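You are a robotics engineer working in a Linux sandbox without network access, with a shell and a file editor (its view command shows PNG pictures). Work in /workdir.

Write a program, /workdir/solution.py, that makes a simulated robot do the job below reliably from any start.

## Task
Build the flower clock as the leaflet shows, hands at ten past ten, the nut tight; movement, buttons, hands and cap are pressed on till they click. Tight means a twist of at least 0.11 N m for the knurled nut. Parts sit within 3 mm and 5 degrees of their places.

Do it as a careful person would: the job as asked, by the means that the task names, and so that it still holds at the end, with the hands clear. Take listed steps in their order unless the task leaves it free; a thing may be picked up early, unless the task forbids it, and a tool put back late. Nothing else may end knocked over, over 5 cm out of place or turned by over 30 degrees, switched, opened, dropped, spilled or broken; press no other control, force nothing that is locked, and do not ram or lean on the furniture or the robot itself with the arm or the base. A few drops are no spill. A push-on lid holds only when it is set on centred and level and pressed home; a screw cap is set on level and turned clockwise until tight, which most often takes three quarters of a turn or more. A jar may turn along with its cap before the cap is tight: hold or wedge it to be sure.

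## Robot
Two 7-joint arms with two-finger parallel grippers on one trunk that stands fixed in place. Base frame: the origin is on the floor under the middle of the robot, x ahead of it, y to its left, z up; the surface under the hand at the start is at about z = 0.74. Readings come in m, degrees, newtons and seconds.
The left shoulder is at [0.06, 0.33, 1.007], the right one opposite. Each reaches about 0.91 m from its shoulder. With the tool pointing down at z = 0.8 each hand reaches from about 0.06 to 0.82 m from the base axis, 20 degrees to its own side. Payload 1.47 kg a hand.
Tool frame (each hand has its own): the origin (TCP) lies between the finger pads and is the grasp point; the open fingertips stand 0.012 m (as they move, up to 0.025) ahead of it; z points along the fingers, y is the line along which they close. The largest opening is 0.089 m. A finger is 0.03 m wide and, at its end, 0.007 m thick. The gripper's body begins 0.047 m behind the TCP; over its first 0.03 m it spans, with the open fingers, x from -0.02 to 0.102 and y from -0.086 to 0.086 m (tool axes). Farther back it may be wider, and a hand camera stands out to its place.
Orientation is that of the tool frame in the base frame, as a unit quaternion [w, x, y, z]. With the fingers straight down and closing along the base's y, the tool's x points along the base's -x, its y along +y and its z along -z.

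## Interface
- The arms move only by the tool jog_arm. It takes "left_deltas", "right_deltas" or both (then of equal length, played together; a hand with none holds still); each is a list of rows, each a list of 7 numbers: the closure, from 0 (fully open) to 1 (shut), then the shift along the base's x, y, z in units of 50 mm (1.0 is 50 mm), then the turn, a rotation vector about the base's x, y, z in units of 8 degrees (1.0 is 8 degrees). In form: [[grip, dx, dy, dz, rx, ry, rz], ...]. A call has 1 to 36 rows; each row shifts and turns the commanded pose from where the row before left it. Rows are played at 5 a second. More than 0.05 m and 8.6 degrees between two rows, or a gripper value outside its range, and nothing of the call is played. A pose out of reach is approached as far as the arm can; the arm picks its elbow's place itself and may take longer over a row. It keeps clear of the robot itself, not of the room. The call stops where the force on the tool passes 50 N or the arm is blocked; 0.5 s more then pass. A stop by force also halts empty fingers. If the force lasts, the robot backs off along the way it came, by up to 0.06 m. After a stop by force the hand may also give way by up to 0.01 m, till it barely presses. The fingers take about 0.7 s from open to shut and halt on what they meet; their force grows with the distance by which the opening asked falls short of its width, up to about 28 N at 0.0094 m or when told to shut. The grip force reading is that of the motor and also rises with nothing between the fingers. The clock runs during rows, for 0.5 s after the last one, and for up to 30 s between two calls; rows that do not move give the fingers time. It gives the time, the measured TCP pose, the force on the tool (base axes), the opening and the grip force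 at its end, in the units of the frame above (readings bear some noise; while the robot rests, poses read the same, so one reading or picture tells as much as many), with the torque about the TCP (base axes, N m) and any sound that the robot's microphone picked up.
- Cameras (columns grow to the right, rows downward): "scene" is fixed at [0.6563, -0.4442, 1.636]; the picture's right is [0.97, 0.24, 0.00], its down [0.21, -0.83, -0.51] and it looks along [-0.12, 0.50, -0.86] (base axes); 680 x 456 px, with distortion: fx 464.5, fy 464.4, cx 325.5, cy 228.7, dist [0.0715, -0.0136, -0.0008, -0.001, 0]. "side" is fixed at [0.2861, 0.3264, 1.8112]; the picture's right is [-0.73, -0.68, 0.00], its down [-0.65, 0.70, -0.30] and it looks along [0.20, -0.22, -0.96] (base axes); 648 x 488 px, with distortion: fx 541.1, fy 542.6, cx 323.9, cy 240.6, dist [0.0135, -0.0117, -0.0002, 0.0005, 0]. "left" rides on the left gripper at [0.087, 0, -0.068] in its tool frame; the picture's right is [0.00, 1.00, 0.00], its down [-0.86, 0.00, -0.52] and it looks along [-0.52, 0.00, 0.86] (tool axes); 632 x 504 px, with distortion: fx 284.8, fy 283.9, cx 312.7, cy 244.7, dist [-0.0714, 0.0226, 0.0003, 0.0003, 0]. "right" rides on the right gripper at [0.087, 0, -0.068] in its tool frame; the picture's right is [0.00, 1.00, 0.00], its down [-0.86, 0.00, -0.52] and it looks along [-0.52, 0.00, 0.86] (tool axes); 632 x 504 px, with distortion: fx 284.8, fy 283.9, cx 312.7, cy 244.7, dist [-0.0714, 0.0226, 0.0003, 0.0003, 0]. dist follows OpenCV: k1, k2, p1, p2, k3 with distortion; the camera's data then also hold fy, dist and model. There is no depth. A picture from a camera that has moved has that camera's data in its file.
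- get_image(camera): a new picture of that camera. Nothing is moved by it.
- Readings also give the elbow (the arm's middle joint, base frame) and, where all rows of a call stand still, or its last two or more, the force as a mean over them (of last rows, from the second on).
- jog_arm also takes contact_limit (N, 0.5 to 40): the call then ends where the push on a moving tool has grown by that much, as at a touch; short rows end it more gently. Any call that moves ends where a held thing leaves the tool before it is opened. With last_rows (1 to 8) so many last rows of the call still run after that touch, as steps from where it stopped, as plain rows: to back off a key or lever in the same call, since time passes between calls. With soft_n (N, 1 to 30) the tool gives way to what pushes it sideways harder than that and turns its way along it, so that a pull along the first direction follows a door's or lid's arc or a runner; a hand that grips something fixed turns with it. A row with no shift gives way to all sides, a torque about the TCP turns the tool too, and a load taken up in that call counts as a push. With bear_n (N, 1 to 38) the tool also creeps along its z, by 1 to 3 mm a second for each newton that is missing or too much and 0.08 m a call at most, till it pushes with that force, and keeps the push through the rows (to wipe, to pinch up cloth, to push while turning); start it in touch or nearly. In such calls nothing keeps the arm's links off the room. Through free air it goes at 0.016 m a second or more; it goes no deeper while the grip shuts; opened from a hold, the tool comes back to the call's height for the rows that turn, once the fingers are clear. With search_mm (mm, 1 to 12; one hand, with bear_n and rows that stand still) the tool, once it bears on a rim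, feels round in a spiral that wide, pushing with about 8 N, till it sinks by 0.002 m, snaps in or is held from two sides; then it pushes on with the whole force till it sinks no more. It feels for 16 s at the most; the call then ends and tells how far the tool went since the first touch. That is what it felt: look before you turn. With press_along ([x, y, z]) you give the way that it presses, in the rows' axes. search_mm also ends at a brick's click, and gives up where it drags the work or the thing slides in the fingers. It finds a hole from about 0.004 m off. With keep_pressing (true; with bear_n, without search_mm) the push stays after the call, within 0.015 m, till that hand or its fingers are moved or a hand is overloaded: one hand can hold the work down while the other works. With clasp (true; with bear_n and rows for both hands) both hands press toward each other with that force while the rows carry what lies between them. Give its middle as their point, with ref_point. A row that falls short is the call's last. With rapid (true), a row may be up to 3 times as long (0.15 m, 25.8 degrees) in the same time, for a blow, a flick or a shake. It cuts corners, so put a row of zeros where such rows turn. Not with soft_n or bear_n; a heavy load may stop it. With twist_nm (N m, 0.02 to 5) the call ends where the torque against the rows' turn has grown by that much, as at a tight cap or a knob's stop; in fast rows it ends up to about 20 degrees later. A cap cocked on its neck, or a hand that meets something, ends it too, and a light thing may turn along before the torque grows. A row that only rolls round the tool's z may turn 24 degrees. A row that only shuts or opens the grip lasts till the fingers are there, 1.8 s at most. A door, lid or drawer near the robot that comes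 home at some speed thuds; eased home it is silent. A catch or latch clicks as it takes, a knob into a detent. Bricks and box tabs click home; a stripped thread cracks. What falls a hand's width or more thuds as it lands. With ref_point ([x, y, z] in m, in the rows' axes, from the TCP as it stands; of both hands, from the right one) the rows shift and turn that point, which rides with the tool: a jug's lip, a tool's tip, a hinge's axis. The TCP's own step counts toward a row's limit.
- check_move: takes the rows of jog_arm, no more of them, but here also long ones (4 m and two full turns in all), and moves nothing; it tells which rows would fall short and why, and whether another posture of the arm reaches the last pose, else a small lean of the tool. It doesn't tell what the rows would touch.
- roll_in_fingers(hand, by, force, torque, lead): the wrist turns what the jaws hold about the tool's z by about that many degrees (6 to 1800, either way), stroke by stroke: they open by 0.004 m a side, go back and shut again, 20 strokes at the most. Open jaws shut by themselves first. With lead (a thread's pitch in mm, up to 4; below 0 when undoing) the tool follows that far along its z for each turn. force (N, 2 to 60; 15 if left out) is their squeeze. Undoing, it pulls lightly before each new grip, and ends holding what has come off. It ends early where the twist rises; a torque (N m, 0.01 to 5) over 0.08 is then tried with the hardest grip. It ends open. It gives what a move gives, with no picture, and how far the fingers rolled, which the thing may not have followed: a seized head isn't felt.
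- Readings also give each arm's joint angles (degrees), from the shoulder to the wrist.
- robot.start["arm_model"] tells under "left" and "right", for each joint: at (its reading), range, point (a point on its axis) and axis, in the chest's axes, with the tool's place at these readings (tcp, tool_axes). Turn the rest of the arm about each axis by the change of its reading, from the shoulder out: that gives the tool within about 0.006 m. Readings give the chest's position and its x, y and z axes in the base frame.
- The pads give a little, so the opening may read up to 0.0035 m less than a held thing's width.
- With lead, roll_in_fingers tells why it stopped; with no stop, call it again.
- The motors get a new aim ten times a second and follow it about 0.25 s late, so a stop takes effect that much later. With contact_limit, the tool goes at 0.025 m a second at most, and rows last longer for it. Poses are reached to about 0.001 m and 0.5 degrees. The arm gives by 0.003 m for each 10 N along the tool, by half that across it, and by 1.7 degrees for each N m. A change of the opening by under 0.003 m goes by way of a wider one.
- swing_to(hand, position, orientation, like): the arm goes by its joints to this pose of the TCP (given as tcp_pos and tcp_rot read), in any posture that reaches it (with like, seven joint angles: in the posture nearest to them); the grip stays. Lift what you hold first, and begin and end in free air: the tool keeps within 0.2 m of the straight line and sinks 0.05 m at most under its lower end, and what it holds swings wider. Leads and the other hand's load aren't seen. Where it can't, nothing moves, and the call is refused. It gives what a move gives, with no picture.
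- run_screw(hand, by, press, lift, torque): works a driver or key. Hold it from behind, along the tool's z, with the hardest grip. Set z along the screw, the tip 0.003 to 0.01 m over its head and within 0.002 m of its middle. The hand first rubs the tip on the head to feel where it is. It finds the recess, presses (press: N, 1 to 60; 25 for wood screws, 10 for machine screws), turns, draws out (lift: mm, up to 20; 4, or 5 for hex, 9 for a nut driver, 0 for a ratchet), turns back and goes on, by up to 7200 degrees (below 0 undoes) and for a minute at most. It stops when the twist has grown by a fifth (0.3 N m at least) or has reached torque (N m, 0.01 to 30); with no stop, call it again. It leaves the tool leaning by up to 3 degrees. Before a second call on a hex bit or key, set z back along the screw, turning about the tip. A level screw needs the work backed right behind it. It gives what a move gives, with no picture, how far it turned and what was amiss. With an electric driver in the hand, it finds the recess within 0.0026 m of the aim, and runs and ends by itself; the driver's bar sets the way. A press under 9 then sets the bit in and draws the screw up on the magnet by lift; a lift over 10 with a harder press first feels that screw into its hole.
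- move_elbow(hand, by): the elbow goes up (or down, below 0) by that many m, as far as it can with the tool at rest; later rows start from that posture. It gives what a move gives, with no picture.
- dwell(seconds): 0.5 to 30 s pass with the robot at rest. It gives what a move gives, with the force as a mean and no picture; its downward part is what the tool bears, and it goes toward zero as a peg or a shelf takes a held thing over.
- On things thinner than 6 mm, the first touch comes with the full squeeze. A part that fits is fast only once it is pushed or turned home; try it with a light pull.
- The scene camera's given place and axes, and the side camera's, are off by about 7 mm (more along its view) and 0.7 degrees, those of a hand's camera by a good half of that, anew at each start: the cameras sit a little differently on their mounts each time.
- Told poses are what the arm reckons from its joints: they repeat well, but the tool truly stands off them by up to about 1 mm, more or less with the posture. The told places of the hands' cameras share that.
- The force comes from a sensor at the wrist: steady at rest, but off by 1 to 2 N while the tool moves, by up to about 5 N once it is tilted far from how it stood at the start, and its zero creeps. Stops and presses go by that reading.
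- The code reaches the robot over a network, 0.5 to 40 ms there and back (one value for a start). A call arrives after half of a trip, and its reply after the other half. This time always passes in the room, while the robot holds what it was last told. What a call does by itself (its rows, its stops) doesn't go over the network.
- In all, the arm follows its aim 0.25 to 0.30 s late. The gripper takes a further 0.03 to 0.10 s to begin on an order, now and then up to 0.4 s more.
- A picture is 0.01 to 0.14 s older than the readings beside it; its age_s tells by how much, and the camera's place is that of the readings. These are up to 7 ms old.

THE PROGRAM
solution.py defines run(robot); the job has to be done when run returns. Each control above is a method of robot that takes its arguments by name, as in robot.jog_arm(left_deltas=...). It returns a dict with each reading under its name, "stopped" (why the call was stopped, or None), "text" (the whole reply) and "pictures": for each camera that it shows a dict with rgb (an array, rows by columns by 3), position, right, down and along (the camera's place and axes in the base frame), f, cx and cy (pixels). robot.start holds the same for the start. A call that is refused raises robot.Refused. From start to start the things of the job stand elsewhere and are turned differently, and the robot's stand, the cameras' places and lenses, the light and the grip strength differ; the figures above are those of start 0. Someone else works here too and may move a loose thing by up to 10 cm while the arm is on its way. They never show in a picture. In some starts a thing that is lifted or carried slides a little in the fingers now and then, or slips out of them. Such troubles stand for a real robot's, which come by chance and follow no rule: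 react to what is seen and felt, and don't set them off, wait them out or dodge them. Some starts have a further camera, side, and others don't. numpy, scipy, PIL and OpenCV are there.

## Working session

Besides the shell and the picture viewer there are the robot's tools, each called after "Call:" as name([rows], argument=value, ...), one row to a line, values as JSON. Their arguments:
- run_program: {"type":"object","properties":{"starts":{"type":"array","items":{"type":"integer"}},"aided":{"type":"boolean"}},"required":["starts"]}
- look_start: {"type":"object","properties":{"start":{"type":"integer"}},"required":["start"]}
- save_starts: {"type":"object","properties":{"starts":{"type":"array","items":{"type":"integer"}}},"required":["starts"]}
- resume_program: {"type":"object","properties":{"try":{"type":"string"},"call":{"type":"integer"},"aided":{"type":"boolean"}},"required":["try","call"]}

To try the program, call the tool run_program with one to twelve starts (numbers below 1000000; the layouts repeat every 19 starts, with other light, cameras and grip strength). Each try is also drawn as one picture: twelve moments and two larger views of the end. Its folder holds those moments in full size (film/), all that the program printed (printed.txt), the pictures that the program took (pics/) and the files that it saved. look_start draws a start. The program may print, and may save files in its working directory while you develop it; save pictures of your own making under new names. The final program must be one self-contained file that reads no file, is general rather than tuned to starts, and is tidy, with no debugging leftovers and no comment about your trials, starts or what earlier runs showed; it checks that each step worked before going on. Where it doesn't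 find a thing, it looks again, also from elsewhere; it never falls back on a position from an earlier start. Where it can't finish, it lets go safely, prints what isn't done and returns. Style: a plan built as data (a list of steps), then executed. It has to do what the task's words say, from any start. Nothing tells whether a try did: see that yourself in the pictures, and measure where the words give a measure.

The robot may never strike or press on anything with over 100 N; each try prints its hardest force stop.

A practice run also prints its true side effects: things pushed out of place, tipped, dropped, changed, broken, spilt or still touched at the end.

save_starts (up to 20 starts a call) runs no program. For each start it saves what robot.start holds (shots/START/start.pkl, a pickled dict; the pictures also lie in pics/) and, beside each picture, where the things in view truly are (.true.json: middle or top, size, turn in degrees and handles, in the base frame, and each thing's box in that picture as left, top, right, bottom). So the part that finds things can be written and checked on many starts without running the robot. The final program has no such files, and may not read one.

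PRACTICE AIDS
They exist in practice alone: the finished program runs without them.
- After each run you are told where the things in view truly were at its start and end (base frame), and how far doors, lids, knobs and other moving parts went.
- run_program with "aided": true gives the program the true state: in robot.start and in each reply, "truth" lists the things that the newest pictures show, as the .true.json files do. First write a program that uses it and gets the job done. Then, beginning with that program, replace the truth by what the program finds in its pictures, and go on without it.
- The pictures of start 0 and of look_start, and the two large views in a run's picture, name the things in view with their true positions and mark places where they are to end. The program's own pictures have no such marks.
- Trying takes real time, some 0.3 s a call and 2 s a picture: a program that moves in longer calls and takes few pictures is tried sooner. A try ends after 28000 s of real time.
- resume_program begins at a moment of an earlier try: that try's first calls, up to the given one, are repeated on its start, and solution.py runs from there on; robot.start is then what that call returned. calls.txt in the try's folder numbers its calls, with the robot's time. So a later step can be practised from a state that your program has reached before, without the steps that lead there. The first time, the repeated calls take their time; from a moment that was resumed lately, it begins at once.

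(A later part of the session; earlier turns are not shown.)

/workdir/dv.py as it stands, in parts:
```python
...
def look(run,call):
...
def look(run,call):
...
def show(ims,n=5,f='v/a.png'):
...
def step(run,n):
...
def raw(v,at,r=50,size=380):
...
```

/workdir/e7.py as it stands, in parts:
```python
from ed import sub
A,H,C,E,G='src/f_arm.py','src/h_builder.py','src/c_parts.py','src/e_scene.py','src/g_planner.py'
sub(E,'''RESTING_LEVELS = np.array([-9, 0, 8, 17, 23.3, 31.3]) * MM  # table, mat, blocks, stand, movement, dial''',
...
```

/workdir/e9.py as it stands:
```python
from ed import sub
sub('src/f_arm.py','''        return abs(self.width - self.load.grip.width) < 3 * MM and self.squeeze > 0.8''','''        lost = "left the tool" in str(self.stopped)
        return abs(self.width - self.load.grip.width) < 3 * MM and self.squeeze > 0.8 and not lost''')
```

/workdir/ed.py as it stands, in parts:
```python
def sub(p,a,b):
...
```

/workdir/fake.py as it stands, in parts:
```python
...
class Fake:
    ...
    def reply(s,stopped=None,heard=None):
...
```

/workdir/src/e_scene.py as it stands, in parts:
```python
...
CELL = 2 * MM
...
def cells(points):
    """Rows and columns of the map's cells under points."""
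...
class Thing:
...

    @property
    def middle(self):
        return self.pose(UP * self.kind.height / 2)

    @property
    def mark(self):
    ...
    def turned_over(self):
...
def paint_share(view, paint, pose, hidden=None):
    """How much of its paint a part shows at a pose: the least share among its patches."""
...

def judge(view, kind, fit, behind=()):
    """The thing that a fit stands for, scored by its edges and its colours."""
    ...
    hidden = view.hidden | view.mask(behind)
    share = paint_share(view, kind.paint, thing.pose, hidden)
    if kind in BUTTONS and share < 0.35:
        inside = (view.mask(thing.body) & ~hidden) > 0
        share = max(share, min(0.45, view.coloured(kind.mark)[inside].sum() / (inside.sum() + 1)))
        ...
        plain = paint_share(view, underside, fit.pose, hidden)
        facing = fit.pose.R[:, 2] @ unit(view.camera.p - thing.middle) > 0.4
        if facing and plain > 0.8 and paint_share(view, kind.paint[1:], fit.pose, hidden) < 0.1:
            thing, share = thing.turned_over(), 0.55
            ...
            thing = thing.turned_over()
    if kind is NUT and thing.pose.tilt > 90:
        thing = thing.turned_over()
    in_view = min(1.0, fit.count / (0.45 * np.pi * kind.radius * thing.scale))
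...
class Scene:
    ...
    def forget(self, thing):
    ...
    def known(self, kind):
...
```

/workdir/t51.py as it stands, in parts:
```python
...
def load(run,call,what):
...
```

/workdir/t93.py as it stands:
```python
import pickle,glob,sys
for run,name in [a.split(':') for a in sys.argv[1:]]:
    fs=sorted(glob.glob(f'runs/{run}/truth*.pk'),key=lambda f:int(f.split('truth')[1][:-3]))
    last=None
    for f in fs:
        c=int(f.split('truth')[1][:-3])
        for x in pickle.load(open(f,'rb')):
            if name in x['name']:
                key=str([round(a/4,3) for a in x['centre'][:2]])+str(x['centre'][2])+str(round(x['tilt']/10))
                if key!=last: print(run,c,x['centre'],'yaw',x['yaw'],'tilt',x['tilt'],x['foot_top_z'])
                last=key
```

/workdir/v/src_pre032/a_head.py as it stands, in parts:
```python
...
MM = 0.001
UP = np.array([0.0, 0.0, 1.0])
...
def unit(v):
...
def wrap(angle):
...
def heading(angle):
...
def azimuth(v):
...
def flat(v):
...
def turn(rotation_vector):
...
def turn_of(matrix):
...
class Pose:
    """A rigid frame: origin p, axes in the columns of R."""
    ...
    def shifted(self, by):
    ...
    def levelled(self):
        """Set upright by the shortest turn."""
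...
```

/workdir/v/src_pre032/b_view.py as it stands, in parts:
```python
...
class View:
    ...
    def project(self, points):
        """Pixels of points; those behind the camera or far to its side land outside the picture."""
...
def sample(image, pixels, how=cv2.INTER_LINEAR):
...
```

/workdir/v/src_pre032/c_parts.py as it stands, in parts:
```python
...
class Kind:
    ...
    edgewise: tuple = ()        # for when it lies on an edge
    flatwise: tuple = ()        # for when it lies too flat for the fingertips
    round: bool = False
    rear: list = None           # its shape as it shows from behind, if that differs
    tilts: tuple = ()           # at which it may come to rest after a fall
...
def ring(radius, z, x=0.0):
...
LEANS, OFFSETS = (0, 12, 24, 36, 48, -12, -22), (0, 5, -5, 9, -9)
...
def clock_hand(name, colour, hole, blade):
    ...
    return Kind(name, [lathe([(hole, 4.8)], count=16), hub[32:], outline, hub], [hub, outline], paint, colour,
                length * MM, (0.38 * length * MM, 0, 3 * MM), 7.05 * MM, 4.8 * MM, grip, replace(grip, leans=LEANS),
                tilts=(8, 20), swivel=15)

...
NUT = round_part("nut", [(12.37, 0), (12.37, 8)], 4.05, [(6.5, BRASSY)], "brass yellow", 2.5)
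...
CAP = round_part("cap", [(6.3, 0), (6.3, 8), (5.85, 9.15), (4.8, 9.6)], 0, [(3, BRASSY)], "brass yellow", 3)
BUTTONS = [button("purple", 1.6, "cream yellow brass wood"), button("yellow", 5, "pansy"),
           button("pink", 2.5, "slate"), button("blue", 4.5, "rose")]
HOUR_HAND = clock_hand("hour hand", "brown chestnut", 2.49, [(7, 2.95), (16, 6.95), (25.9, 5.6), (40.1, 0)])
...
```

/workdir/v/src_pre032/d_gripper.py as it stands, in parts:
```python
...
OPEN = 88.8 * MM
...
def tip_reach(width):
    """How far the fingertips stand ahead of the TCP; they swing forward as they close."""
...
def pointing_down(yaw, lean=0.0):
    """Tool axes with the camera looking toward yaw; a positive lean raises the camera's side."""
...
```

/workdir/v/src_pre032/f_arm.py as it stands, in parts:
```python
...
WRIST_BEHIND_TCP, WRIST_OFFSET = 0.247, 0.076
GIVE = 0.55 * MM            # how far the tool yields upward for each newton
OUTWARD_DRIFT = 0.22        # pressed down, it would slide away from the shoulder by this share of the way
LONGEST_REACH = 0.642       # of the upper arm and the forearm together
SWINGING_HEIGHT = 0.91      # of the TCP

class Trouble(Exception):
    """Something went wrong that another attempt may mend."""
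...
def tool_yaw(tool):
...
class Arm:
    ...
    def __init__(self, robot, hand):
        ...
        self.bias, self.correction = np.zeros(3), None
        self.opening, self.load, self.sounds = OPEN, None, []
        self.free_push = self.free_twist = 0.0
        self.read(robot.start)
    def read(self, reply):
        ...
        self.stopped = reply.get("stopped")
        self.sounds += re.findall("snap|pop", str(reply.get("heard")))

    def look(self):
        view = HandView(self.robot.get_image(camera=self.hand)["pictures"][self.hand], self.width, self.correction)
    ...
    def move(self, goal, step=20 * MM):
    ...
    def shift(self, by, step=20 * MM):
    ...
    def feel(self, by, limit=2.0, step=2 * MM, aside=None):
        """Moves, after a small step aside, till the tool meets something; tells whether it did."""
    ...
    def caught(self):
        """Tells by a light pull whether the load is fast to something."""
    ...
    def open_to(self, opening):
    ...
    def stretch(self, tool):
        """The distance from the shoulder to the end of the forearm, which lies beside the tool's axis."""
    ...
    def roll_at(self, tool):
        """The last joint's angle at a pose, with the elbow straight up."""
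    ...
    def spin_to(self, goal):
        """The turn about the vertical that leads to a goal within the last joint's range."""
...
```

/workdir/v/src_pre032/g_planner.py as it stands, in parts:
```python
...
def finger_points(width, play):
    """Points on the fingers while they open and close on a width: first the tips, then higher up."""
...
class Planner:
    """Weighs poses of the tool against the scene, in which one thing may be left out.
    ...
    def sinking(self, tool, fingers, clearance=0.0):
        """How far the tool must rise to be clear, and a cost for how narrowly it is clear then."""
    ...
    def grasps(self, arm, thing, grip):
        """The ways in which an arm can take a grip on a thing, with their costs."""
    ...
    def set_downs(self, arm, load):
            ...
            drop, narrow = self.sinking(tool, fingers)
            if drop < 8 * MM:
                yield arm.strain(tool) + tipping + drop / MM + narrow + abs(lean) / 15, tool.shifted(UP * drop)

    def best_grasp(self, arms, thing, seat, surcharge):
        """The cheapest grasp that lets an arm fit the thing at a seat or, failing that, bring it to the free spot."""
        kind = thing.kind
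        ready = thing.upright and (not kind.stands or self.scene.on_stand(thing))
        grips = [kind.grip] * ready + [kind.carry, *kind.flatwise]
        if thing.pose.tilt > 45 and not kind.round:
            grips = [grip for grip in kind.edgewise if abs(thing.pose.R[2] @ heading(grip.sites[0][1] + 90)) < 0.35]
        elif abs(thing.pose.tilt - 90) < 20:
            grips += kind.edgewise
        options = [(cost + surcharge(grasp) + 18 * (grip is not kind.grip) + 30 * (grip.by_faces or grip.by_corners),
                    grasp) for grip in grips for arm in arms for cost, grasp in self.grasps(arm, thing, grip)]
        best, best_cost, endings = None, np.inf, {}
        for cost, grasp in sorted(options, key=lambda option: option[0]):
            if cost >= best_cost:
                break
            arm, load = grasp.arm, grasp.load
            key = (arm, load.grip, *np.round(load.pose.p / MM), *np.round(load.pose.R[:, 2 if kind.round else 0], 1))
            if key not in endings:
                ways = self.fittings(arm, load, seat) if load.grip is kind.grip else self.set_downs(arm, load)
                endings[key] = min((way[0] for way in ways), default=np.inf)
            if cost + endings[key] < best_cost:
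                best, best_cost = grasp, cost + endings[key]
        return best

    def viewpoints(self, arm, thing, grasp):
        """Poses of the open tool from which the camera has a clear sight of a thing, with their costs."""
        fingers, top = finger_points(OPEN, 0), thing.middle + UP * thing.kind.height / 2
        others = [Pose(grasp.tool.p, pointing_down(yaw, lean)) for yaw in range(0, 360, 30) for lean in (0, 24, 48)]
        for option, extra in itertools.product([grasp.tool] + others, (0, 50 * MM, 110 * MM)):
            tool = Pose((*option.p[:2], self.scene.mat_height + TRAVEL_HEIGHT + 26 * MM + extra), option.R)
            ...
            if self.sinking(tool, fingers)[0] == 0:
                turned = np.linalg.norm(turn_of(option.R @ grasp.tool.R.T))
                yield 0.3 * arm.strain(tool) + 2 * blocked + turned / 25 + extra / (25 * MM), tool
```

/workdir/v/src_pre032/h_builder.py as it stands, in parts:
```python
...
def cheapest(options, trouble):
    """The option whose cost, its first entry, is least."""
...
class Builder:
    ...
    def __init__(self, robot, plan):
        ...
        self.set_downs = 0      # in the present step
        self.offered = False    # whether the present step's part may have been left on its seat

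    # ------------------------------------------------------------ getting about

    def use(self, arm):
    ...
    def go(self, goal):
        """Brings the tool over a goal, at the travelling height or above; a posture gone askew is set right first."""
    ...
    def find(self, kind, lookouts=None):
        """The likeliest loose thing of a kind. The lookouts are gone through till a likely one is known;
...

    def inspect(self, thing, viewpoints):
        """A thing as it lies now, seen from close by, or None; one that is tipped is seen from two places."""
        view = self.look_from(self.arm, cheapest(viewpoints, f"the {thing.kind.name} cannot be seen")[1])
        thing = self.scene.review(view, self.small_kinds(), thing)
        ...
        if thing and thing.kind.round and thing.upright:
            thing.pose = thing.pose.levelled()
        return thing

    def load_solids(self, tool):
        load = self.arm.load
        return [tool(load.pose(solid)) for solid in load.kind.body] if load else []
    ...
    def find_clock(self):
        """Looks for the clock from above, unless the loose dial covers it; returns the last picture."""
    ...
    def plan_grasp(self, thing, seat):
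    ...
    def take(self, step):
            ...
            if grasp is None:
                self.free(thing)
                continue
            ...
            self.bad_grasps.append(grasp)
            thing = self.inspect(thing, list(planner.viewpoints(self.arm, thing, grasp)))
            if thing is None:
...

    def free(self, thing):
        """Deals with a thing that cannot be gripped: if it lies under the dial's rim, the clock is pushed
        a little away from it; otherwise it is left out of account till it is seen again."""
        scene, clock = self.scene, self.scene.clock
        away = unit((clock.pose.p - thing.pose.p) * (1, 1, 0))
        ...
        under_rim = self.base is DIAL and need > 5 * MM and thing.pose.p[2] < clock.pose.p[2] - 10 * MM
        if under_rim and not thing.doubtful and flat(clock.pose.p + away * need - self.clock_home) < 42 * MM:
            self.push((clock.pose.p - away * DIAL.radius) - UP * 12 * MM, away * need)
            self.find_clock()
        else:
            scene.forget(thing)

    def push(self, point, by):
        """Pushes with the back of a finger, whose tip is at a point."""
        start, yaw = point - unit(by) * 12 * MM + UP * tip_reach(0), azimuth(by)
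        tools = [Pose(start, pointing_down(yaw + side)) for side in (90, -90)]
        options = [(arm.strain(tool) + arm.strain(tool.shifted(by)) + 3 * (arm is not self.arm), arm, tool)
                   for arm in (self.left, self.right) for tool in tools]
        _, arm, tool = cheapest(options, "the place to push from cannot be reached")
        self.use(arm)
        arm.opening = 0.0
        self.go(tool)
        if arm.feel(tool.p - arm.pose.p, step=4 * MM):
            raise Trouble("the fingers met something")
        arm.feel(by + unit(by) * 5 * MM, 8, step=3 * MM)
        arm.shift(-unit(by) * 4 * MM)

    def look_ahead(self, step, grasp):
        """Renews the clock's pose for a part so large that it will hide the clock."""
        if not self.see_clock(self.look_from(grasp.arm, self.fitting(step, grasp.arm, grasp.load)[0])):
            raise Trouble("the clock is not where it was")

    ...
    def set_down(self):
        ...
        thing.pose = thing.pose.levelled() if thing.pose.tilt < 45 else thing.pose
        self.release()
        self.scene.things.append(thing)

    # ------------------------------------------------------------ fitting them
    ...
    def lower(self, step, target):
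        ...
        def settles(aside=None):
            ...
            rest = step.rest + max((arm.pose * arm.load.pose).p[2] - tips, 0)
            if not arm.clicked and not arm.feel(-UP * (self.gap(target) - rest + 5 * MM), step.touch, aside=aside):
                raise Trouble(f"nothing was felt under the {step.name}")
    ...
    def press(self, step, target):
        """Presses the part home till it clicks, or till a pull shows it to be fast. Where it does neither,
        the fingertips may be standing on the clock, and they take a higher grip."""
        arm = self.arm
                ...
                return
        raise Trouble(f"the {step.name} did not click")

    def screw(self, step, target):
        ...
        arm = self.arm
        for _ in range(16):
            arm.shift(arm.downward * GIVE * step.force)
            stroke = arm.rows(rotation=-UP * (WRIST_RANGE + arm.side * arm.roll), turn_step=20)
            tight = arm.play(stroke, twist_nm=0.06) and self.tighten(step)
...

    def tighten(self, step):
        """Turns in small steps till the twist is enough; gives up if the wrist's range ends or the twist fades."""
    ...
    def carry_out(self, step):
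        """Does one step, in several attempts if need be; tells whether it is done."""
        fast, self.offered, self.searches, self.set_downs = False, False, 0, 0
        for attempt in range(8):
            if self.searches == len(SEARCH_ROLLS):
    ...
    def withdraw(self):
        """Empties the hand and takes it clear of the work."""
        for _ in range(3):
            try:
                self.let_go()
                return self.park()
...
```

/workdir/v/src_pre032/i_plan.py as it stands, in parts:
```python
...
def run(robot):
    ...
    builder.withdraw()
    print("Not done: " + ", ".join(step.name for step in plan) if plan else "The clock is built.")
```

View /workdir/v/a.png

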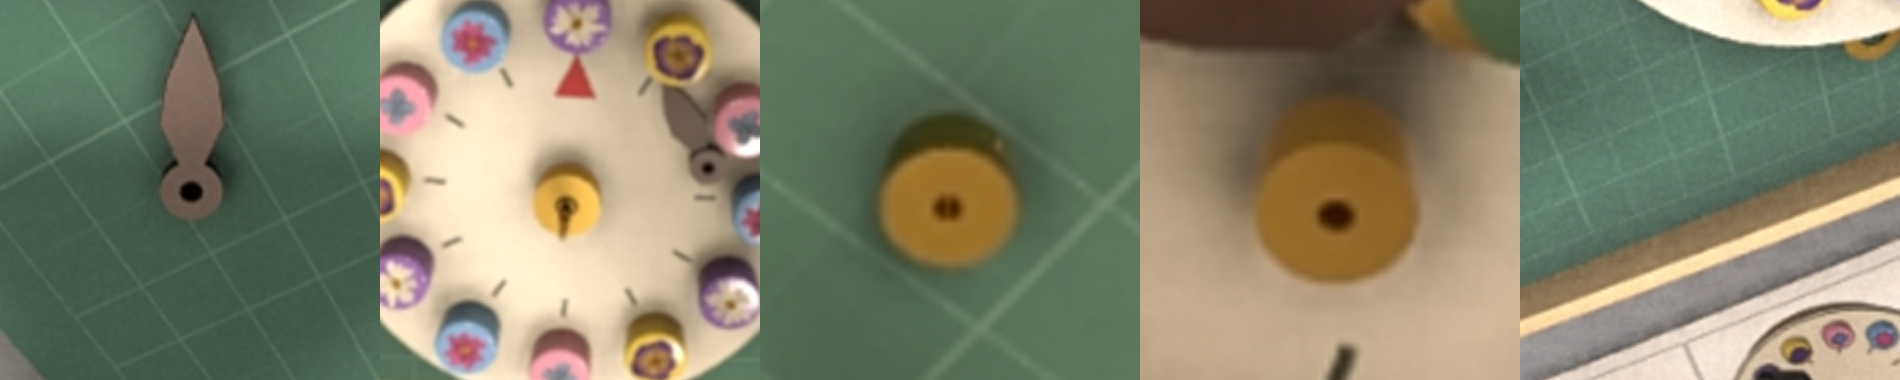

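```bash
cd /workdir; X='see_clock|seen_at' W=170 ./L 032_start32 "did not come tight|^318 " 3 22 | head -40; python t93.py 032_start32:brass | head -8; python - <<'E'
from dv import *
ims=[]
for run,c in (('032_start32',102),('032_start32',123),('032_start32',336),('032_start32',370)):
    b,v=look(run,c); t=b.scene.known(NUT); ims.append(raw(v,t[0].middle,r=40))
L=open(f'runs/032_start33/log.txt').read().split('=== step 17')[1].splitlines()
cs=[int(l.split()[0]) for l in L if 'get_image' in l and 'inspect' in l]
for c in cs[:3]:
    b,v=look('032_start33',c); t=b.scene.known(HOUR_HAND); ims.append(raw(v,t[0].pose((0.012,0,0)),r=55))
show(ims,4)
E
```

```text
315 520s r screw.regrip.close_on 1r d(0.0 0.0 0.0) -> (589.3 25.0 810.9) F[0.0,-0.1,-0.3] w24.9 g28.0 q28,-132 
316 521s r screw.shift 2r d(-0.8 -0.5 -4.4) -> (589.6 25.5 810.2) F[-0.7,-1.0,4.9] w24.9 g27.7 q28,-132 
317 526s r screw 15r d(0.0 0.0 0.0) a282 {'twist_nm': 0.06} -> (590.0 26.3 810.5) F[-0.4,0.4,4.2] Tz0.02 w24.9 g28.2 q-25,125 
318 527s r screw.ease.shift 2r d(0.4 0.3 2.3) -> (590.0 26.4 810.5) F[-0.1,0.3,2.5] Tz0.02 w24.9 g27.4 q-25,125 
319 528s r screw.ease.shift 2r d(0.3 0.2 1.4) -> (589.7 26.2 810.5) F[0.5,0.9,2.0] w24.9 g27.7 q-25,126 
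320 529s r screw.ease.shift 2r d(0.2 0.1 1.2) -> (589.5 25.9 810.8) F[-0.1,-0.3,0.1] w24.9 g27.3 q-25,126 
321 530s r screw.regrip.open_to 1r d(0.0 0.0 0.0) -> (589.6 25.5 811.1) F[-0.2,-0.4,-0.3] w34.5 g0.1 q-25,125 
322 533s r screw.regrip 14r d(0.0 0.0 0.0) a275 -> (589.3 26.1 810.9) F[-0.1,-0.2,-0.3] w34.5 g0.0 q26,-126 
324 535s r screw.regrip.move 2r d(0.0 -0.1 -0.1) -> (589.8 25.5 811.0) F[-0.4,-0.3,-0.3] w34.5 g0.1 q26,-126 
325 536s r screw.regrip.close_on 1r d(0.0 0.0 0.0) -> (589.6 25.8 811.2) F[-0.3,0.0,-0.2] w24.0 g27.8 q26,-126 
326 537s r caught 4r d(0.0 0.0 3.0) -> (589.5 25.9 814.2) F[-0.3,-0.1,-0.3] w24.0 g27.2 q26,-126 
327 538s r caught.shift 2r d(0.0 0.0 -3.0) -> (589.7 25.8 811.3) F[-0.2,-0.2,0.2] w24.0 g27.6 q26,-126 
328 540s r set_down.travel 9r d(-62.3 -154.1 32.9) a32 -> (527.1 -128.8 843.7) F[0.0,-0.2,-0.3] w24.0 g28.2 q25,-110 
330 544s r set_down.move 4r d(0.2 0.8 -47.6) -> (527.3 -127.2 796.4) F[0.0,-0.3,-0.2] w24.0 g27.6 q23,-107 
331 546s r set_down.feel 10r d(0.0 0.0 -26.0) cl2.0 -> (527.8 -127.2 779.0) F[-0.2,-0.2,-0.4] w23.1 g27.5 q22,-106 STOP8 
332 547s r set_down.release.open_to 1r d(0.0 0.0 0.0) -> (527.1 -128.0 778.9) F[-0.2,-0.2,-0.3] w31.2 g0.0 q22,-106 
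333 548s r open_to 1r d(0.0 0.0 0.0) -> (527.9 -127.0 779.0) F[-0.3,-0.3,-0.1] w39.3 g0.0 q22,-106 
334 549s r travel 6r d(0.0 0.0 62.5) -> (527.4 -127.5 841.7) F[-0.2,-0.1,-0.1] w39.3 g0.0 q25,-109 
335 551s r find_clock.look_from.travel 7r d(106.3 147.5 107.1) a11 -> (634.1 19.4 949.4) F[0.0,-0.2,-0.1] w88.8 g0.0 q25,-113 
 plan_grasp: nut (526.0 -128.8 749.5) y-0.0 t0.0 s0.95: right grip (526.0 -128.8 776.8) yaw -45 lean 0 in(0.0 0.0 27.4) ground False play 0.006
337 555s r inspect.look_from.travel 7r d(-106.4 -148.6 -106.4) a17 -> (527.2 -128.8 842.8) F[-0.1,0.0,0.1] w88.8 g0.0 q25,-104 
 inspect: nut (526.0 -128.8 749.5) y-0.0 t0.0 s0.95 -> nut (527.6 -127.7 749.6) y-0.0 t0.0 s0.98
 plan_grasp: nut (527.6 -127.7 749.6) y-0.0 t0.0 s0.98: right grip (527.6 -127.7 776.9) yaw -45 lean 0 in(0.0 0.0 27.4) ground True play 0.006
339 556s r grasp.travel 2r d(1.4 1.0 -1.3) -> (529.4 -127.8 841.2) F[-0.1,-0.4,0.0] w36.9 g0.0 q25,-104 
340 558s r grasp.move 4r d(-0.6 -0.1 -50.8) -> (528.4 -127.1 790.2) F[-0.2,-0.2,0.0] w36.9 g0.1 q23,-101 
341 560s r grasp.feel 8r d(0.4 -0.8 -13.8) cl2.0 -> (529.3 -128.1 776.2) F[-0.3,-0.1,0.1] w36.9 g0.1 q22,-101 
032_start32 4 [0.542, 0.165, 0.758] yaw -90.0 tilt 0 [0.757, 0.759]
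032_start32 90 [0.591, 0.021, 0.82] yaw -90.0 tilt 1 [0.819, 0.822]
032_start32 92 [0.593, 0.02, 0.791] yaw -90.0 tilt 1 [0.789, 0.792]
032_start32 100 [0.593, 0.02, 0.782] yaw -90.0 tilt 0 [0.781, 0.782]
032_start32 137 [0.59, 0.022, 0.782] yaw -116.0 tilt 0 [0.781, 0.783]
032_start32 183 [0.59, 0.023, 0.782] yaw 10.0 tilt 0 [0.781, 0.783]
032_start32 329 [0.527, -0.129, 0.814] yaw -100.0 tilt 0 [0.813, 0.815]
032_start32 336 [0.527, -0.127, 0.75] yaw -106.0 tilt 0 [0.749, 0.751]
```

View /workdir/v/a.png

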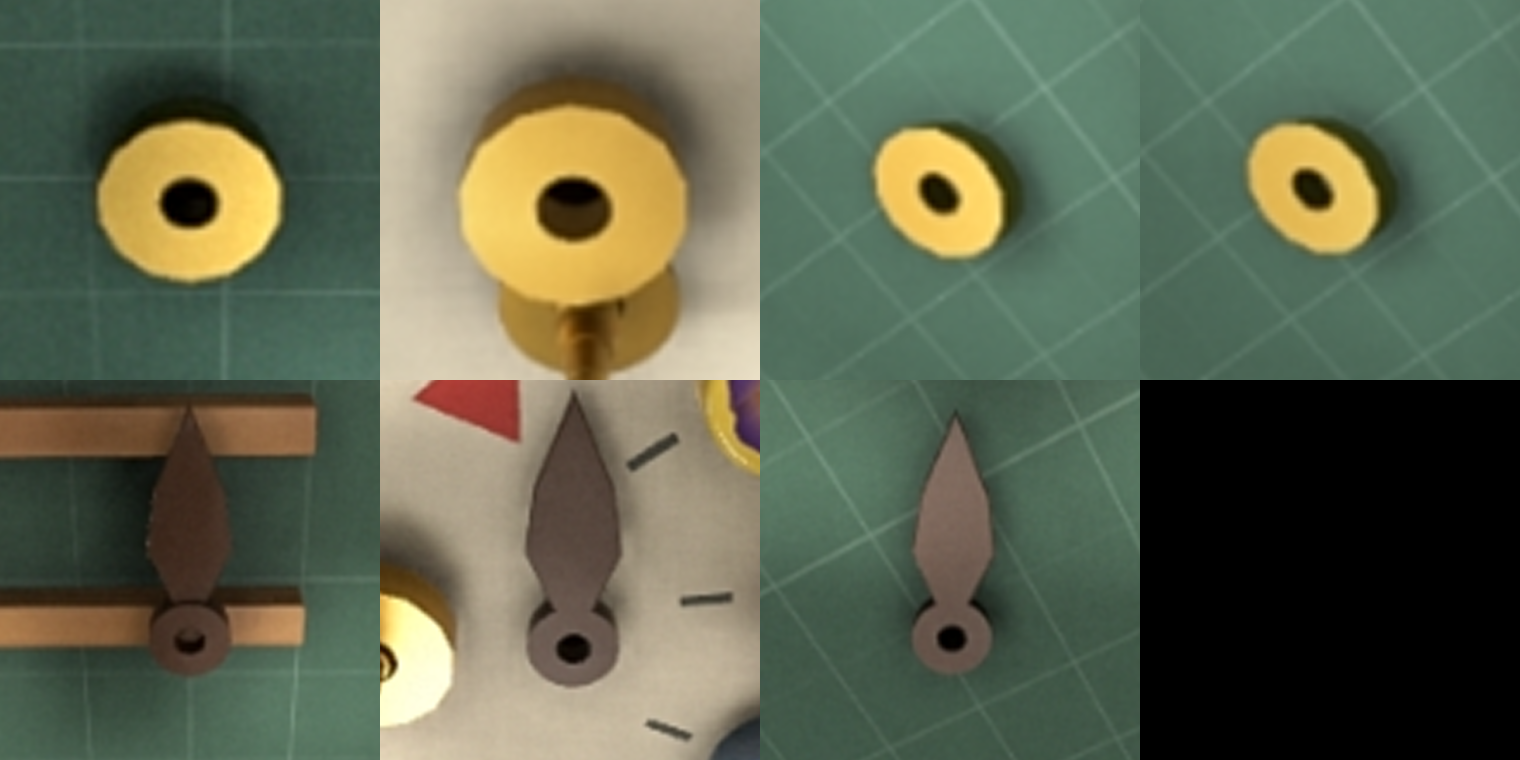

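```bash
cd /workdir; cat > p1.py <<'E'
from ed import sub
f='src/f_arm.py'
sub(f,'''LONGEST_REACH = 0.642       # of the upper arm and the forearm together
''','''UPPER_ARM, FOREARM = 0.294, 0.348
LONGEST_REACH = UPPER_ARM + FOREARM
''')
sub(f,'''    @property
    def askew(self):
        """Whether the elbow has drifted far to one side."""
        return abs(self.elbow @ heading(azimuth(self.wrist(self.pose)) + 90)) > 0.06
''','''    def straightness(self, tool):
        """A cost for leaning the tool into line with the forearm, where the wrist's joints would spin round."""
        wrist, reach = self.wrist(tool), self.stretch(tool)
        sag = np.arccos(np.clip((FOREARM ** 2 + reach ** 2 - UPPER_ARM ** 2) / (2 * FOREARM * reach), -1, 1))
        dip = np.degrees(sag - np.arctan2(wrist[2], flat(wrist) - WRIST_OFFSET)) + 13
        _, across, above = tool.R[:, 2] @ turn(UP * azimuth(wrist)) @ turn((0, dip, 0))
        return 30 * max(0.45 - np.hypot(across, min(above, 0)), 0)

    @property
    def askew(self):
        """Whether the elbow has drifted far to one side, or the wrist has spun round."""
        drift = abs(self.elbow @ heading(azimuth(self.wrist(self.pose)) + 90))
        return drift > 0.06 or abs(wrap(self.roll - self.roll_at(self.pose))) > 75
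''')
sub(f,'''        self.opening, self.load, self.sounds = OPEN, None, []
''','''        self.opening, self.load, self.sounds, self.popped = OPEN, None, [], False
''')
sub(f,'''str(reply.get("heard")))
''','''str(reply.get("heard")))
        self.popped |= "pop" in self.sounds
''')

f='src/e_scene.py'
sub(f,'''    share = paint_share(view, kind.paint, thing.pose, hidden)
    if kind in BUTTONS and''','''    share = paint_share(view, kind.paint, thing.pose, hidden)
    facing = fit.pose.R[:, 2] @ unit(view.camera.p - thing.middle) > 0.4
    if kind in BUTTONS and''')
sub(f,'''        facing = fit.pose.R[:, 2] @ unit(view.camera.p - thing.middle) > 0.4
        if facing and plain''','''        if facing and plain''')
sub(f,'''    if kind is NUT and thing.pose.tilt > 90:
''','''    if kind is NUT and thing.pose.tilt > 90 or kind is CAP and facing and shows_hole(view, thing):
''')
sub(f,'''def judge(view''','''def shows_hole(view, thing):
    """Whether the middle of a part's top is dark: then this is its underside."""
    middle, face = (sample(view.smooth, view.project(thing.pose(ring(r, thing.kind.height / MM)))[None]).mean((0, 2))
                    for r in (0.6, 3))
    return middle.min() < 0.6 * np.percentile(face, 20)


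def judge(view''')

f='src/c_parts.py'
sub(f,'''    flatwise: tuple = ()        # for when it lies too flat for the fingertips
''','''    flatwise: tuple = ()        # for when it lies too flat for the fingertips
    toppling: Grip = None       # for turning it over by standing it on its tip
''')
sub(f,'''replace(grip, leans=LEANS),
                tilts=(8, 20), swivel=15)''','''replace(grip, leans=LEANS),
                toppling=replace(grip, sites=grip.sites[1:], leans=(-22,), offsets=(9,)), tilts=(8, 20), swivel=15)''')

f='src/g_planner.py'
sub(f,'''            if drop < 8 * MM:
                yield arm.strain(tool) + tipping + drop / MM + narrow + abs(lean) / 15, tool.shifted(UP * drop)
''','''            if drop < 8 * MM:
                cost = arm.strain(tool) + arm.straightness(tool) + tipping + drop / MM + narrow + abs(lean) / 15
                yield cost, tool.shifted(UP * drop)

    def topplings(self, arm, load):
        """Poses of the tool that stand a held clock hand on its tip near the free spot, with their costs."""
        length, fingers = load.kind.mark_size, finger_points(load.grip.width, 4 * MM)
        for yaw in range(0, 360, 15):
            R = pointing_down(yaw, 68)
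            tool = Pose(self.free_spot - heading(yaw) * length / 2 - R @ load.pose((length, 0, 0)), R)
            if self.sinking(tool.shifted(heading(yaw) * length / 2 - UP * 10 * MM), fingers)[0] == 0:
                yield arm.strain(tool) + arm.straightness(tool) + abs(arm.spin_to(tool)) / 50, tool

    def drags(self, arm, thing):
        """Poses of the shut fingers on top of a thing, with their costs and the way to a roomier place close by."""
        points, fingers = np.vstack(thing.body), finger_points(0, 0)
        level = abs(self.heights - points[:, 2].min()) < 4 * MM
        room = cv2.distanceTransform(level.astype(np.uint8), cv2.DIST_L2, 5) * CELL
        ways = [heading(direction) * 16 * MM for direction in range(0, 360, 15)]
        way = max(ways, key=lambda way: room[cells(thing.middle + np.outer([0.3, 0.6, 1, 1.3], way))].sum())
        top = np.r_[thing.middle[:2], points[:, 2].max() + tip_reach(0)]
        for yaw, x, y in itertools.product(range(0, 360, 15), (0, 6, -6, 11, -11), (0, 3, -3, 6, -6)):
            R = pointing_down(yaw)
            tool = Pose(top - R @ (x * MM, y * MM, 0), R)
            blocked = sum(self.sinking(tool.shifted(share * way - UP * MM), fingers)[0] for share in (0, 0.5, 1))
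            yield arm.strain(tool) + 3 * blocked / MM + abs(x) / 6 + abs(y) / 2 + abs(arm.spin_to(tool)) / 50, tool, way
''')
sub(f,'''    def viewpoints(self, arm, thing, grasp):
        """Poses of the open tool from which the camera has a clear sight of a thing, with their costs."""
''','''    def viewpoints(self, arm, thing, goal):
        """Poses of the open tool over its goal from which the camera has a clear sight of a thing, with their costs."""
''')
sub(f,'Pose(grasp.tool.p, pointing_down(yaw, lean)) for','Pose(goal.p, pointing_down(yaw, lean)) for')
sub(f,'[grasp.tool] + others','[goal] + others')
sub(f,'''                turned = np.linalg.norm(turn_of(option.R @ grasp.tool.R.T))
                yield 0.3 * arm.strain(tool) + 2 * blocked + turned / 25 + extra / (25 * MM), tool''',
'''                turned = np.linalg.norm(turn_of(option.R @ goal.R.T))
                strain = arm.strain(tool) + arm.straightness(tool) * (option is not goal)
                yield 0.3 * strain + 2 * blocked + turned / 25 + extra / (25 * MM), tool''')

f='src/h_builder.py'
sub(f,'''        self.offered = False    # whether the present step's part may have been left on its seat
''','''        self.offered = False    # whether the present step's part may have been left on its seat
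        self.top = None         # which way its top points, where that was felt and cannot be seen
''')
sub(f,'''    def inspect(self, thing, viewpoints):
        """A thing as it lies now, seen from close by, or None; one that is tipped is seen from two places."""
''','''    def inspect(self, thing, planner, goal):
        """A thing as it lies now, seen from over the tool's goal, or None; if tipped, it is seen from two places."""
        viewpoints = list(planner.viewpoints(self.arm, thing, goal))
''')
sub(f,'''            thing.pose = thing.pose.levelled()
        return thing
''','''            thing.pose = thing.pose.levelled()
        if thing and self.top is not None and thing.pose.R[:, 2] @ self.top < 0:
            thing.pose = thing.turned_over().pose
        return thing
''')
sub(f,'self.inspect(thing, list(planner.viewpoints(self.arm, thing, grasp)))','self.inspect(thing, planner, grasp.tool)')
sub(f,'self.free(thing)','self.free(thing, step)')
sub(f,'''    def free(self, thing):
        """Deals with a thing that cannot be gripped: if it lies under the dial's rim, the clock is pushed
        a little away from it; otherwise it is left out of account till it is seen again."""
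''','''    def free(self, thing, step):
        """Deals with a thing that cannot be gripped. If it lies under the dial's rim, the clock is pushed a little
        away from it; if on the clock, it is drawn aside; otherwise it is left out of account till it is seen again."""
''')
sub(f,'''        if under_rim and not thing.doubtful and''','''        on_clock = flat(clock.pose.p - thing.pose.p) < 0.9 * self.base.radius and not under_rim
        if under_rim and not thing.doubtful and''')
sub(f,'''            self.find_clock()
        else:
            scene.forget(thing)
''','''            self.find_clock()
        elif on_clock and thing.kind.small and not thing.doubtful:
            self.drag(thing, step)
        else:
            scene.forget(thing)

    def drag(self, thing, step):
        """Draws a thing aside under the shut fingertips, unless a close look shows that it can be gripped."""
        planner = Planner(self.scene, thing, tight=True)
        options = [(cost + 3 * (arm is not self.arm), arm, tool)
                   for arm in (self.left, self.right) for cost, tool, _ in planner.drags(arm, thing)]
        _, arm, tool = cheapest(options, f"the {step.kind.name} cannot be reached")
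        self.use(arm)
        thing = self.inspect(thing, planner, tool)
        if thing and not self.plan_grasp(thing, step.seat)[1]:
            _, tool, way = cheapest(planner.drags(arm, thing), f"the {step.kind.name} cannot be reached")
            arm.opening = 0.0
            self.go(tool)
            arm.move(tool.shifted(UP * 12 * MM))
            if arm.feel(-UP * 17 * MM, 3):
                arm.feel(way, 10)
                thing.pose, thing.scale = thing.pose.shifted(way), 0.0
''')
sub(f,'''        self.release()
        self.scene.things.append(thing)
''','''        self.top = None if self.top is None else thing.pose.R[:, 2]
        self.release()
        self.scene.things.append(thing)

    def topple(self, kind):
        """Turns a clock hand over: it is stood on its tip, tilted past the upright and let go."""
        arm, thing = self.arm, self.find(kind)
        planner, trouble = Planner(self.scene, thing), f"the {kind.name} cannot be turned over"
        thing = self.inspect(thing, planner, arm.pose)
        self.grasp(thing, cheapest(planner.grasps(arm, thing, kind.toppling) if thing else [], trouble)[1])
        tool = cheapest(planner.topplings(arm, arm.load), trouble)[1]
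        self.go(tool)
        arm.move(tool.shifted(UP * 12 * MM))
        arm.feel(-UP * 18 * MM)
        arm.shift(kind.mark_size * (0.5 * heading(tool_yaw(tool)) - 0.14 * UP), step=3 * MM)
        arm.open_to(kind.grip.width + 20 * MM)
''')
sub(f,'(self.gap(target) - rest + 5 * MM), step.touch','(self.gap(target) + 5 * MM), step.touch')
sub(f,'''        the fingertips may be standing on the clock, and they take a higher grip."""''',
'''        the fingertips may be standing on the clock, and they take a higher grip. A clock hand that stays
        loose even so is upside down."""''')
sub(f,'''                return
        raise Trouble(f"the {step.name} did not click")''','''                return
        if step.kind.toppling:
            self.set_down()
            self.topple(step.kind)
        raise Trouble(f"the {step.name} did not click")''')
sub(f,'''        for _ in range(16):
            arm.shift(arm.downward * GIVE * step.force)
            stroke''','''        for count in range(16):
            arm.shift(arm.downward * GIVE * step.force)
            if count < 2 and self.gap(target) < 2 * MM:
                self.try_thread(step)
            stroke''')
sub(f,'''    def tighten(self, step):''','''    def try_thread(self, step):
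        """A nut that has slid down the shaft and is loose there is upside down: it is set aside to be turned over."""
        if not self.arm.caught():
            self.set_down()
            self.top = -UP
            raise Trouble("the nut is upside down")
        self.arm.shift(self.arm.downward * GIVE * step.force)

    def tighten(self, step):''')
sub(f,'''        fast, self.offered, self.searches, self.set_downs = False, False, 0, 0
''','''        fast, self.offered, self.top, self.searches, self.set_downs = False, False, None, 0, 0
''')
sub(f,'''        """Empties the hand and takes it clear of the work."""
        for _ in range(3):
            try:
''','''        """Empties the hand, in the last resort onto what lies under it, and takes it clear of the work."""
        for last in (False, False, True):
            try:
                if last and self.arm.load:
                    self.arm.feel(-UP * 0.18, step=5 * MM)
                    self.release()
''')
f='src/i_plan.py'
sub(f,'''    print("Not done: " + ", ".join(step.name for step in plan) if plan else "The clock is built.")''',
'''    undone = [step.name for step in plan] + ["a part that came off"] * (builder.left.popped or builder.right.popped)
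    print("Not done: " + ", ".join(undone) if undone else "The clock is built.")''')
E
PYTHONPATH=. python p1.py && awk 'length>120{print FILENAME": "FNR}' src/[a-i]*.py; cat lab.py | head -20; cat fake.py | head -60; ls x; ls e*.py; cat e9.py
```

```text
"""dev helpers on top of the src modules"""
import sys,glob,json,pickle,time,os
sys.path.insert(0,'/workdir')
for _f in sorted(glob.glob('/workdir/src/[a-y]_*.py')): exec(compile(open(_f).read(),_f,'exec'))
from geo import load_cam
from mont import mont
np.set_printoptions(precision=4,suppress=True,linewidth=200)
def fixpose(f): return Pose(f[:3],turn(f[3:]))
def pics14(s): return sorted(x for x in glob.glob(f'/workdir/runs/014_start{s}/pics/*.png') if '/000_' not in x)
def truth(s): 
    T={}
    for f in glob.glob(f'/workdir/shots/{s}/pics/*.true.json'):
        for t in json.load(open(f))['things']: T[(t['name'],tuple(t['centre']))]=t
    return list(T.values())
def dial_xy(s): return np.array([t for t in truth(s) if 'dial' in t['name']][0]['centre'][:2])
def draw(v,solids,size=500,pad=10,behind=(),box=None):
    P,uv,n=v.outline(solids,behind)
    if len(uv)==0: return np.zeros((50,50,3),np.uint8)
    lo=np.maximum(uv.min(0)-pad,0).astype(int); hi=np.minimum(uv.max(0)+pad,v.rgb.shape[1::-1]).astype(int)
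    if box is not None: lo,hi=np.array(box[:2]),np.array(box[2:])
"""crude offline stand-in for the robot, to exercise the program's logic: python fake.py start [slip=p] [shove=p] [until=n]"""
import sys,os,glob,json,pickle,subprocess
A=dict(x.split('=') for x in sys.argv[2:]); S=int(sys.argv[1]); out=f'/tmp/fake{S}'; subprocess.run(f'rm -rf {out}; mkdir -p {out}; python /workdir/build.py out={out}/s.py until={A.get("until",99)} >/dev/null',shell=True); os.chdir(out)
exec(compile(open('s.py').read(),out+'/s.py','exec'))
rng=np.random.default_rng(S+int(A.get('seed',0)))
def truth(s):
    T={}
    for f in glob.glob(f'/workdir/shots/{s}/pics/*.true.json'):
        for t in json.load(open(f))['things']: T[(t['name'],tuple(t['centre']))]=t
    return list(T.values())
def rgb(n):
    c=COLOURS[n.split()[0]]; h=(c[0]+c[1])/2%360; s=(c[2]+min(c[3],.8))/2; v=(c[4]+min(c[5],1.1))/2
    return cv2.cvtColor(np.float32([[[h,s,v]]]),cv2.COLOR_HSV2RGB)[0,0]*255
class Refused(Exception): pass
class Fake:
    Refused=Refused
    def __init__(s):
        st=pickle.load(open(f'/workdir/shots/{S}/start.pkl','rb')); s.cam=st['pictures']; s.t=0
        T=truth(S); d=np.array([t for t in T if 'dial' in t['name']][0]['centre']); c=np.r_[d[:2]-[.01,.3],.749]
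        s.board=Pose(c+[.01,0,0]); s.leaflet=Pose(s.board((.21,0,-.009))); s.case=Thing(CASE,Pose(c)); K={k.name:k for k in _ALLK}
        s.things=[s.case,Thing(DIAL,Pose.level(s.board(DIAL_STAND.p),35)),Thing(HOUR_HAND,Pose.level(c+[.07,-.275,.008],-90)),Thing(MINUTE_HAND,Pose.level(c+[.121,-.275,.008],-90))]
        for t in T:
            n=t['name'].replace('flower ','').replace('clock ','').replace('knurled ','')
            if n not in K or n in('dial','case','hour hand','minute hand'): continue
            k=K[n]; p=np.array(t['centre'])
            if k is MOVEMENT: s.things.append(Thing(k,Pose.level((*(p-heading(t['yaw']+90)*.006)[:2],t['foot_top_z'][0]),t['yaw']+90))); continue
            R=turn(UP*t['yaw'])@turn((0,t.get('tilt',0),0))
            if 20<t.get('tilt',0)<60:
                q=s.board.inverse()(p); o=azimuth((np.sign(q[0]),0) if abs(q[0])-.16>abs(q[1])-.42 else (0,np.sign(q[1]))); R=turn(UP*o)@turn((0,t['tilt'],0))
            if t.get('tilt',0)==0: p[2]=t['foot_top_z'][0]+k.height/2
            s.things.append(Thing(k,Pose(p-R[:,2]*k.height/2,R)))
        for k,n,p in [(b,3,None) for b in BUTTONS]+[(CAP,1,None),(NUT,1,0)]:
            while sum(t.kind is k for t in s.things)<n:
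                q=s.board(np.r_[rng.uniform(-.13,.1),rng.uniform(-.38,-.1),0])
                if all(flat(t.pose.p-q)>t.kind.radius+.04 for t in s.things): s.things.append(Thing(k,Pose(q))); print('added',k.name)
        s.fixed=stamp(np.full(GRID.shape[:2],.74,np.float32),map(s.board,[MAT]+FIXTURES)); s.fast=set(); s.thread=4.5*MM; s.a={}
        for h in('left','right'):
            w,x,y,z=st[h+'_tcp_rot']; P=Pose(st[h+'_tcp_pos'],Rotation.from_quat([x,y,z,w]).as_matrix())
            s.a[h]=dict(cmd=P,pose=P,w=OPEN,g=0,held=None,q=st[h+'_joint angles'][6],F=0,T=0,side=1 if h=='left' else -1)
        s.start=s.reply()
    def reply(s,stopped=None,heard=None):
        r=dict(time=s.t,stopped=stopped)
        if heard: r['heard']=heard
        for h,a in s.a.items():
            x,y,z,w=Rotation.from_matrix(a['pose'].R).as_quat()
            r.update({h+'_tcp_pos':list(a['pose'].p+[.001,-.0007,0]),h+'_tcp_rot':[w,x,y,z],h+'_gripper_width':a['w'],h+'_grasp_force':a['g'],h+'_wrist_force':[0,0,round(float(a['F']),1)],h+'_ft_torque':[0,0,round(a['T'],2)],h+'_joint angles':[0]*6+[a['q']],h+'_elbow':[.06,.33*a['side'],1.3]})
        return r
    def seat(s,t):
        for st in _plan():
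            if st.kind is t.kind:
                P=s.case.pose*Pose(UP*(0 if st.kind in(MOVEMENT,RUBBER_WASHER,DIAL) else .032))*st.seat
                if flat(P.p-t.pose.p)<.012: return st,P
        return None,None
    def ground(s,t,pts):
        H=stamp(s.fixed,[x for o in s.things if o is not t and o.kind.radius>.02 and flat(o.pose.p-pts[0])<.2 for x in o.body if np.ptp(x[:,0])>.01]); return (H[cells(pts)]-pts[:,2]).max()
    def pen(s,a,P):
        tips=P(box((-12,12),(a['w']*500+1,-a['w']*500-1),(tip_reach(a['w'])*1000,)))
        pen=s.ground(a['held'] and a['held'][0],tips)-.002*(a['w']>.05) if tips[:,2].min()<.785 else -1
        if a['held']:
            t,rel=a['held']; t.pose=P*rel; st,Q=s.seat(t)
x1.py
x2.py
x3.py
e1.py
e2.py
e3.py
e4.py
e5.py
e6.py
e7.py
e8.py
e9.py
ed.py
from ed import sub
sub('src/f_arm.py','''        return abs(self.width - self.load.grip.width) < 3 * MM and self.squeeze > 0.8''','''        lost = "left the tool" in str(self.stopped)
        return abs(self.width - self.load.grip.width) < 3 * MM and self.squeeze > 0.8 and not lost''')
```

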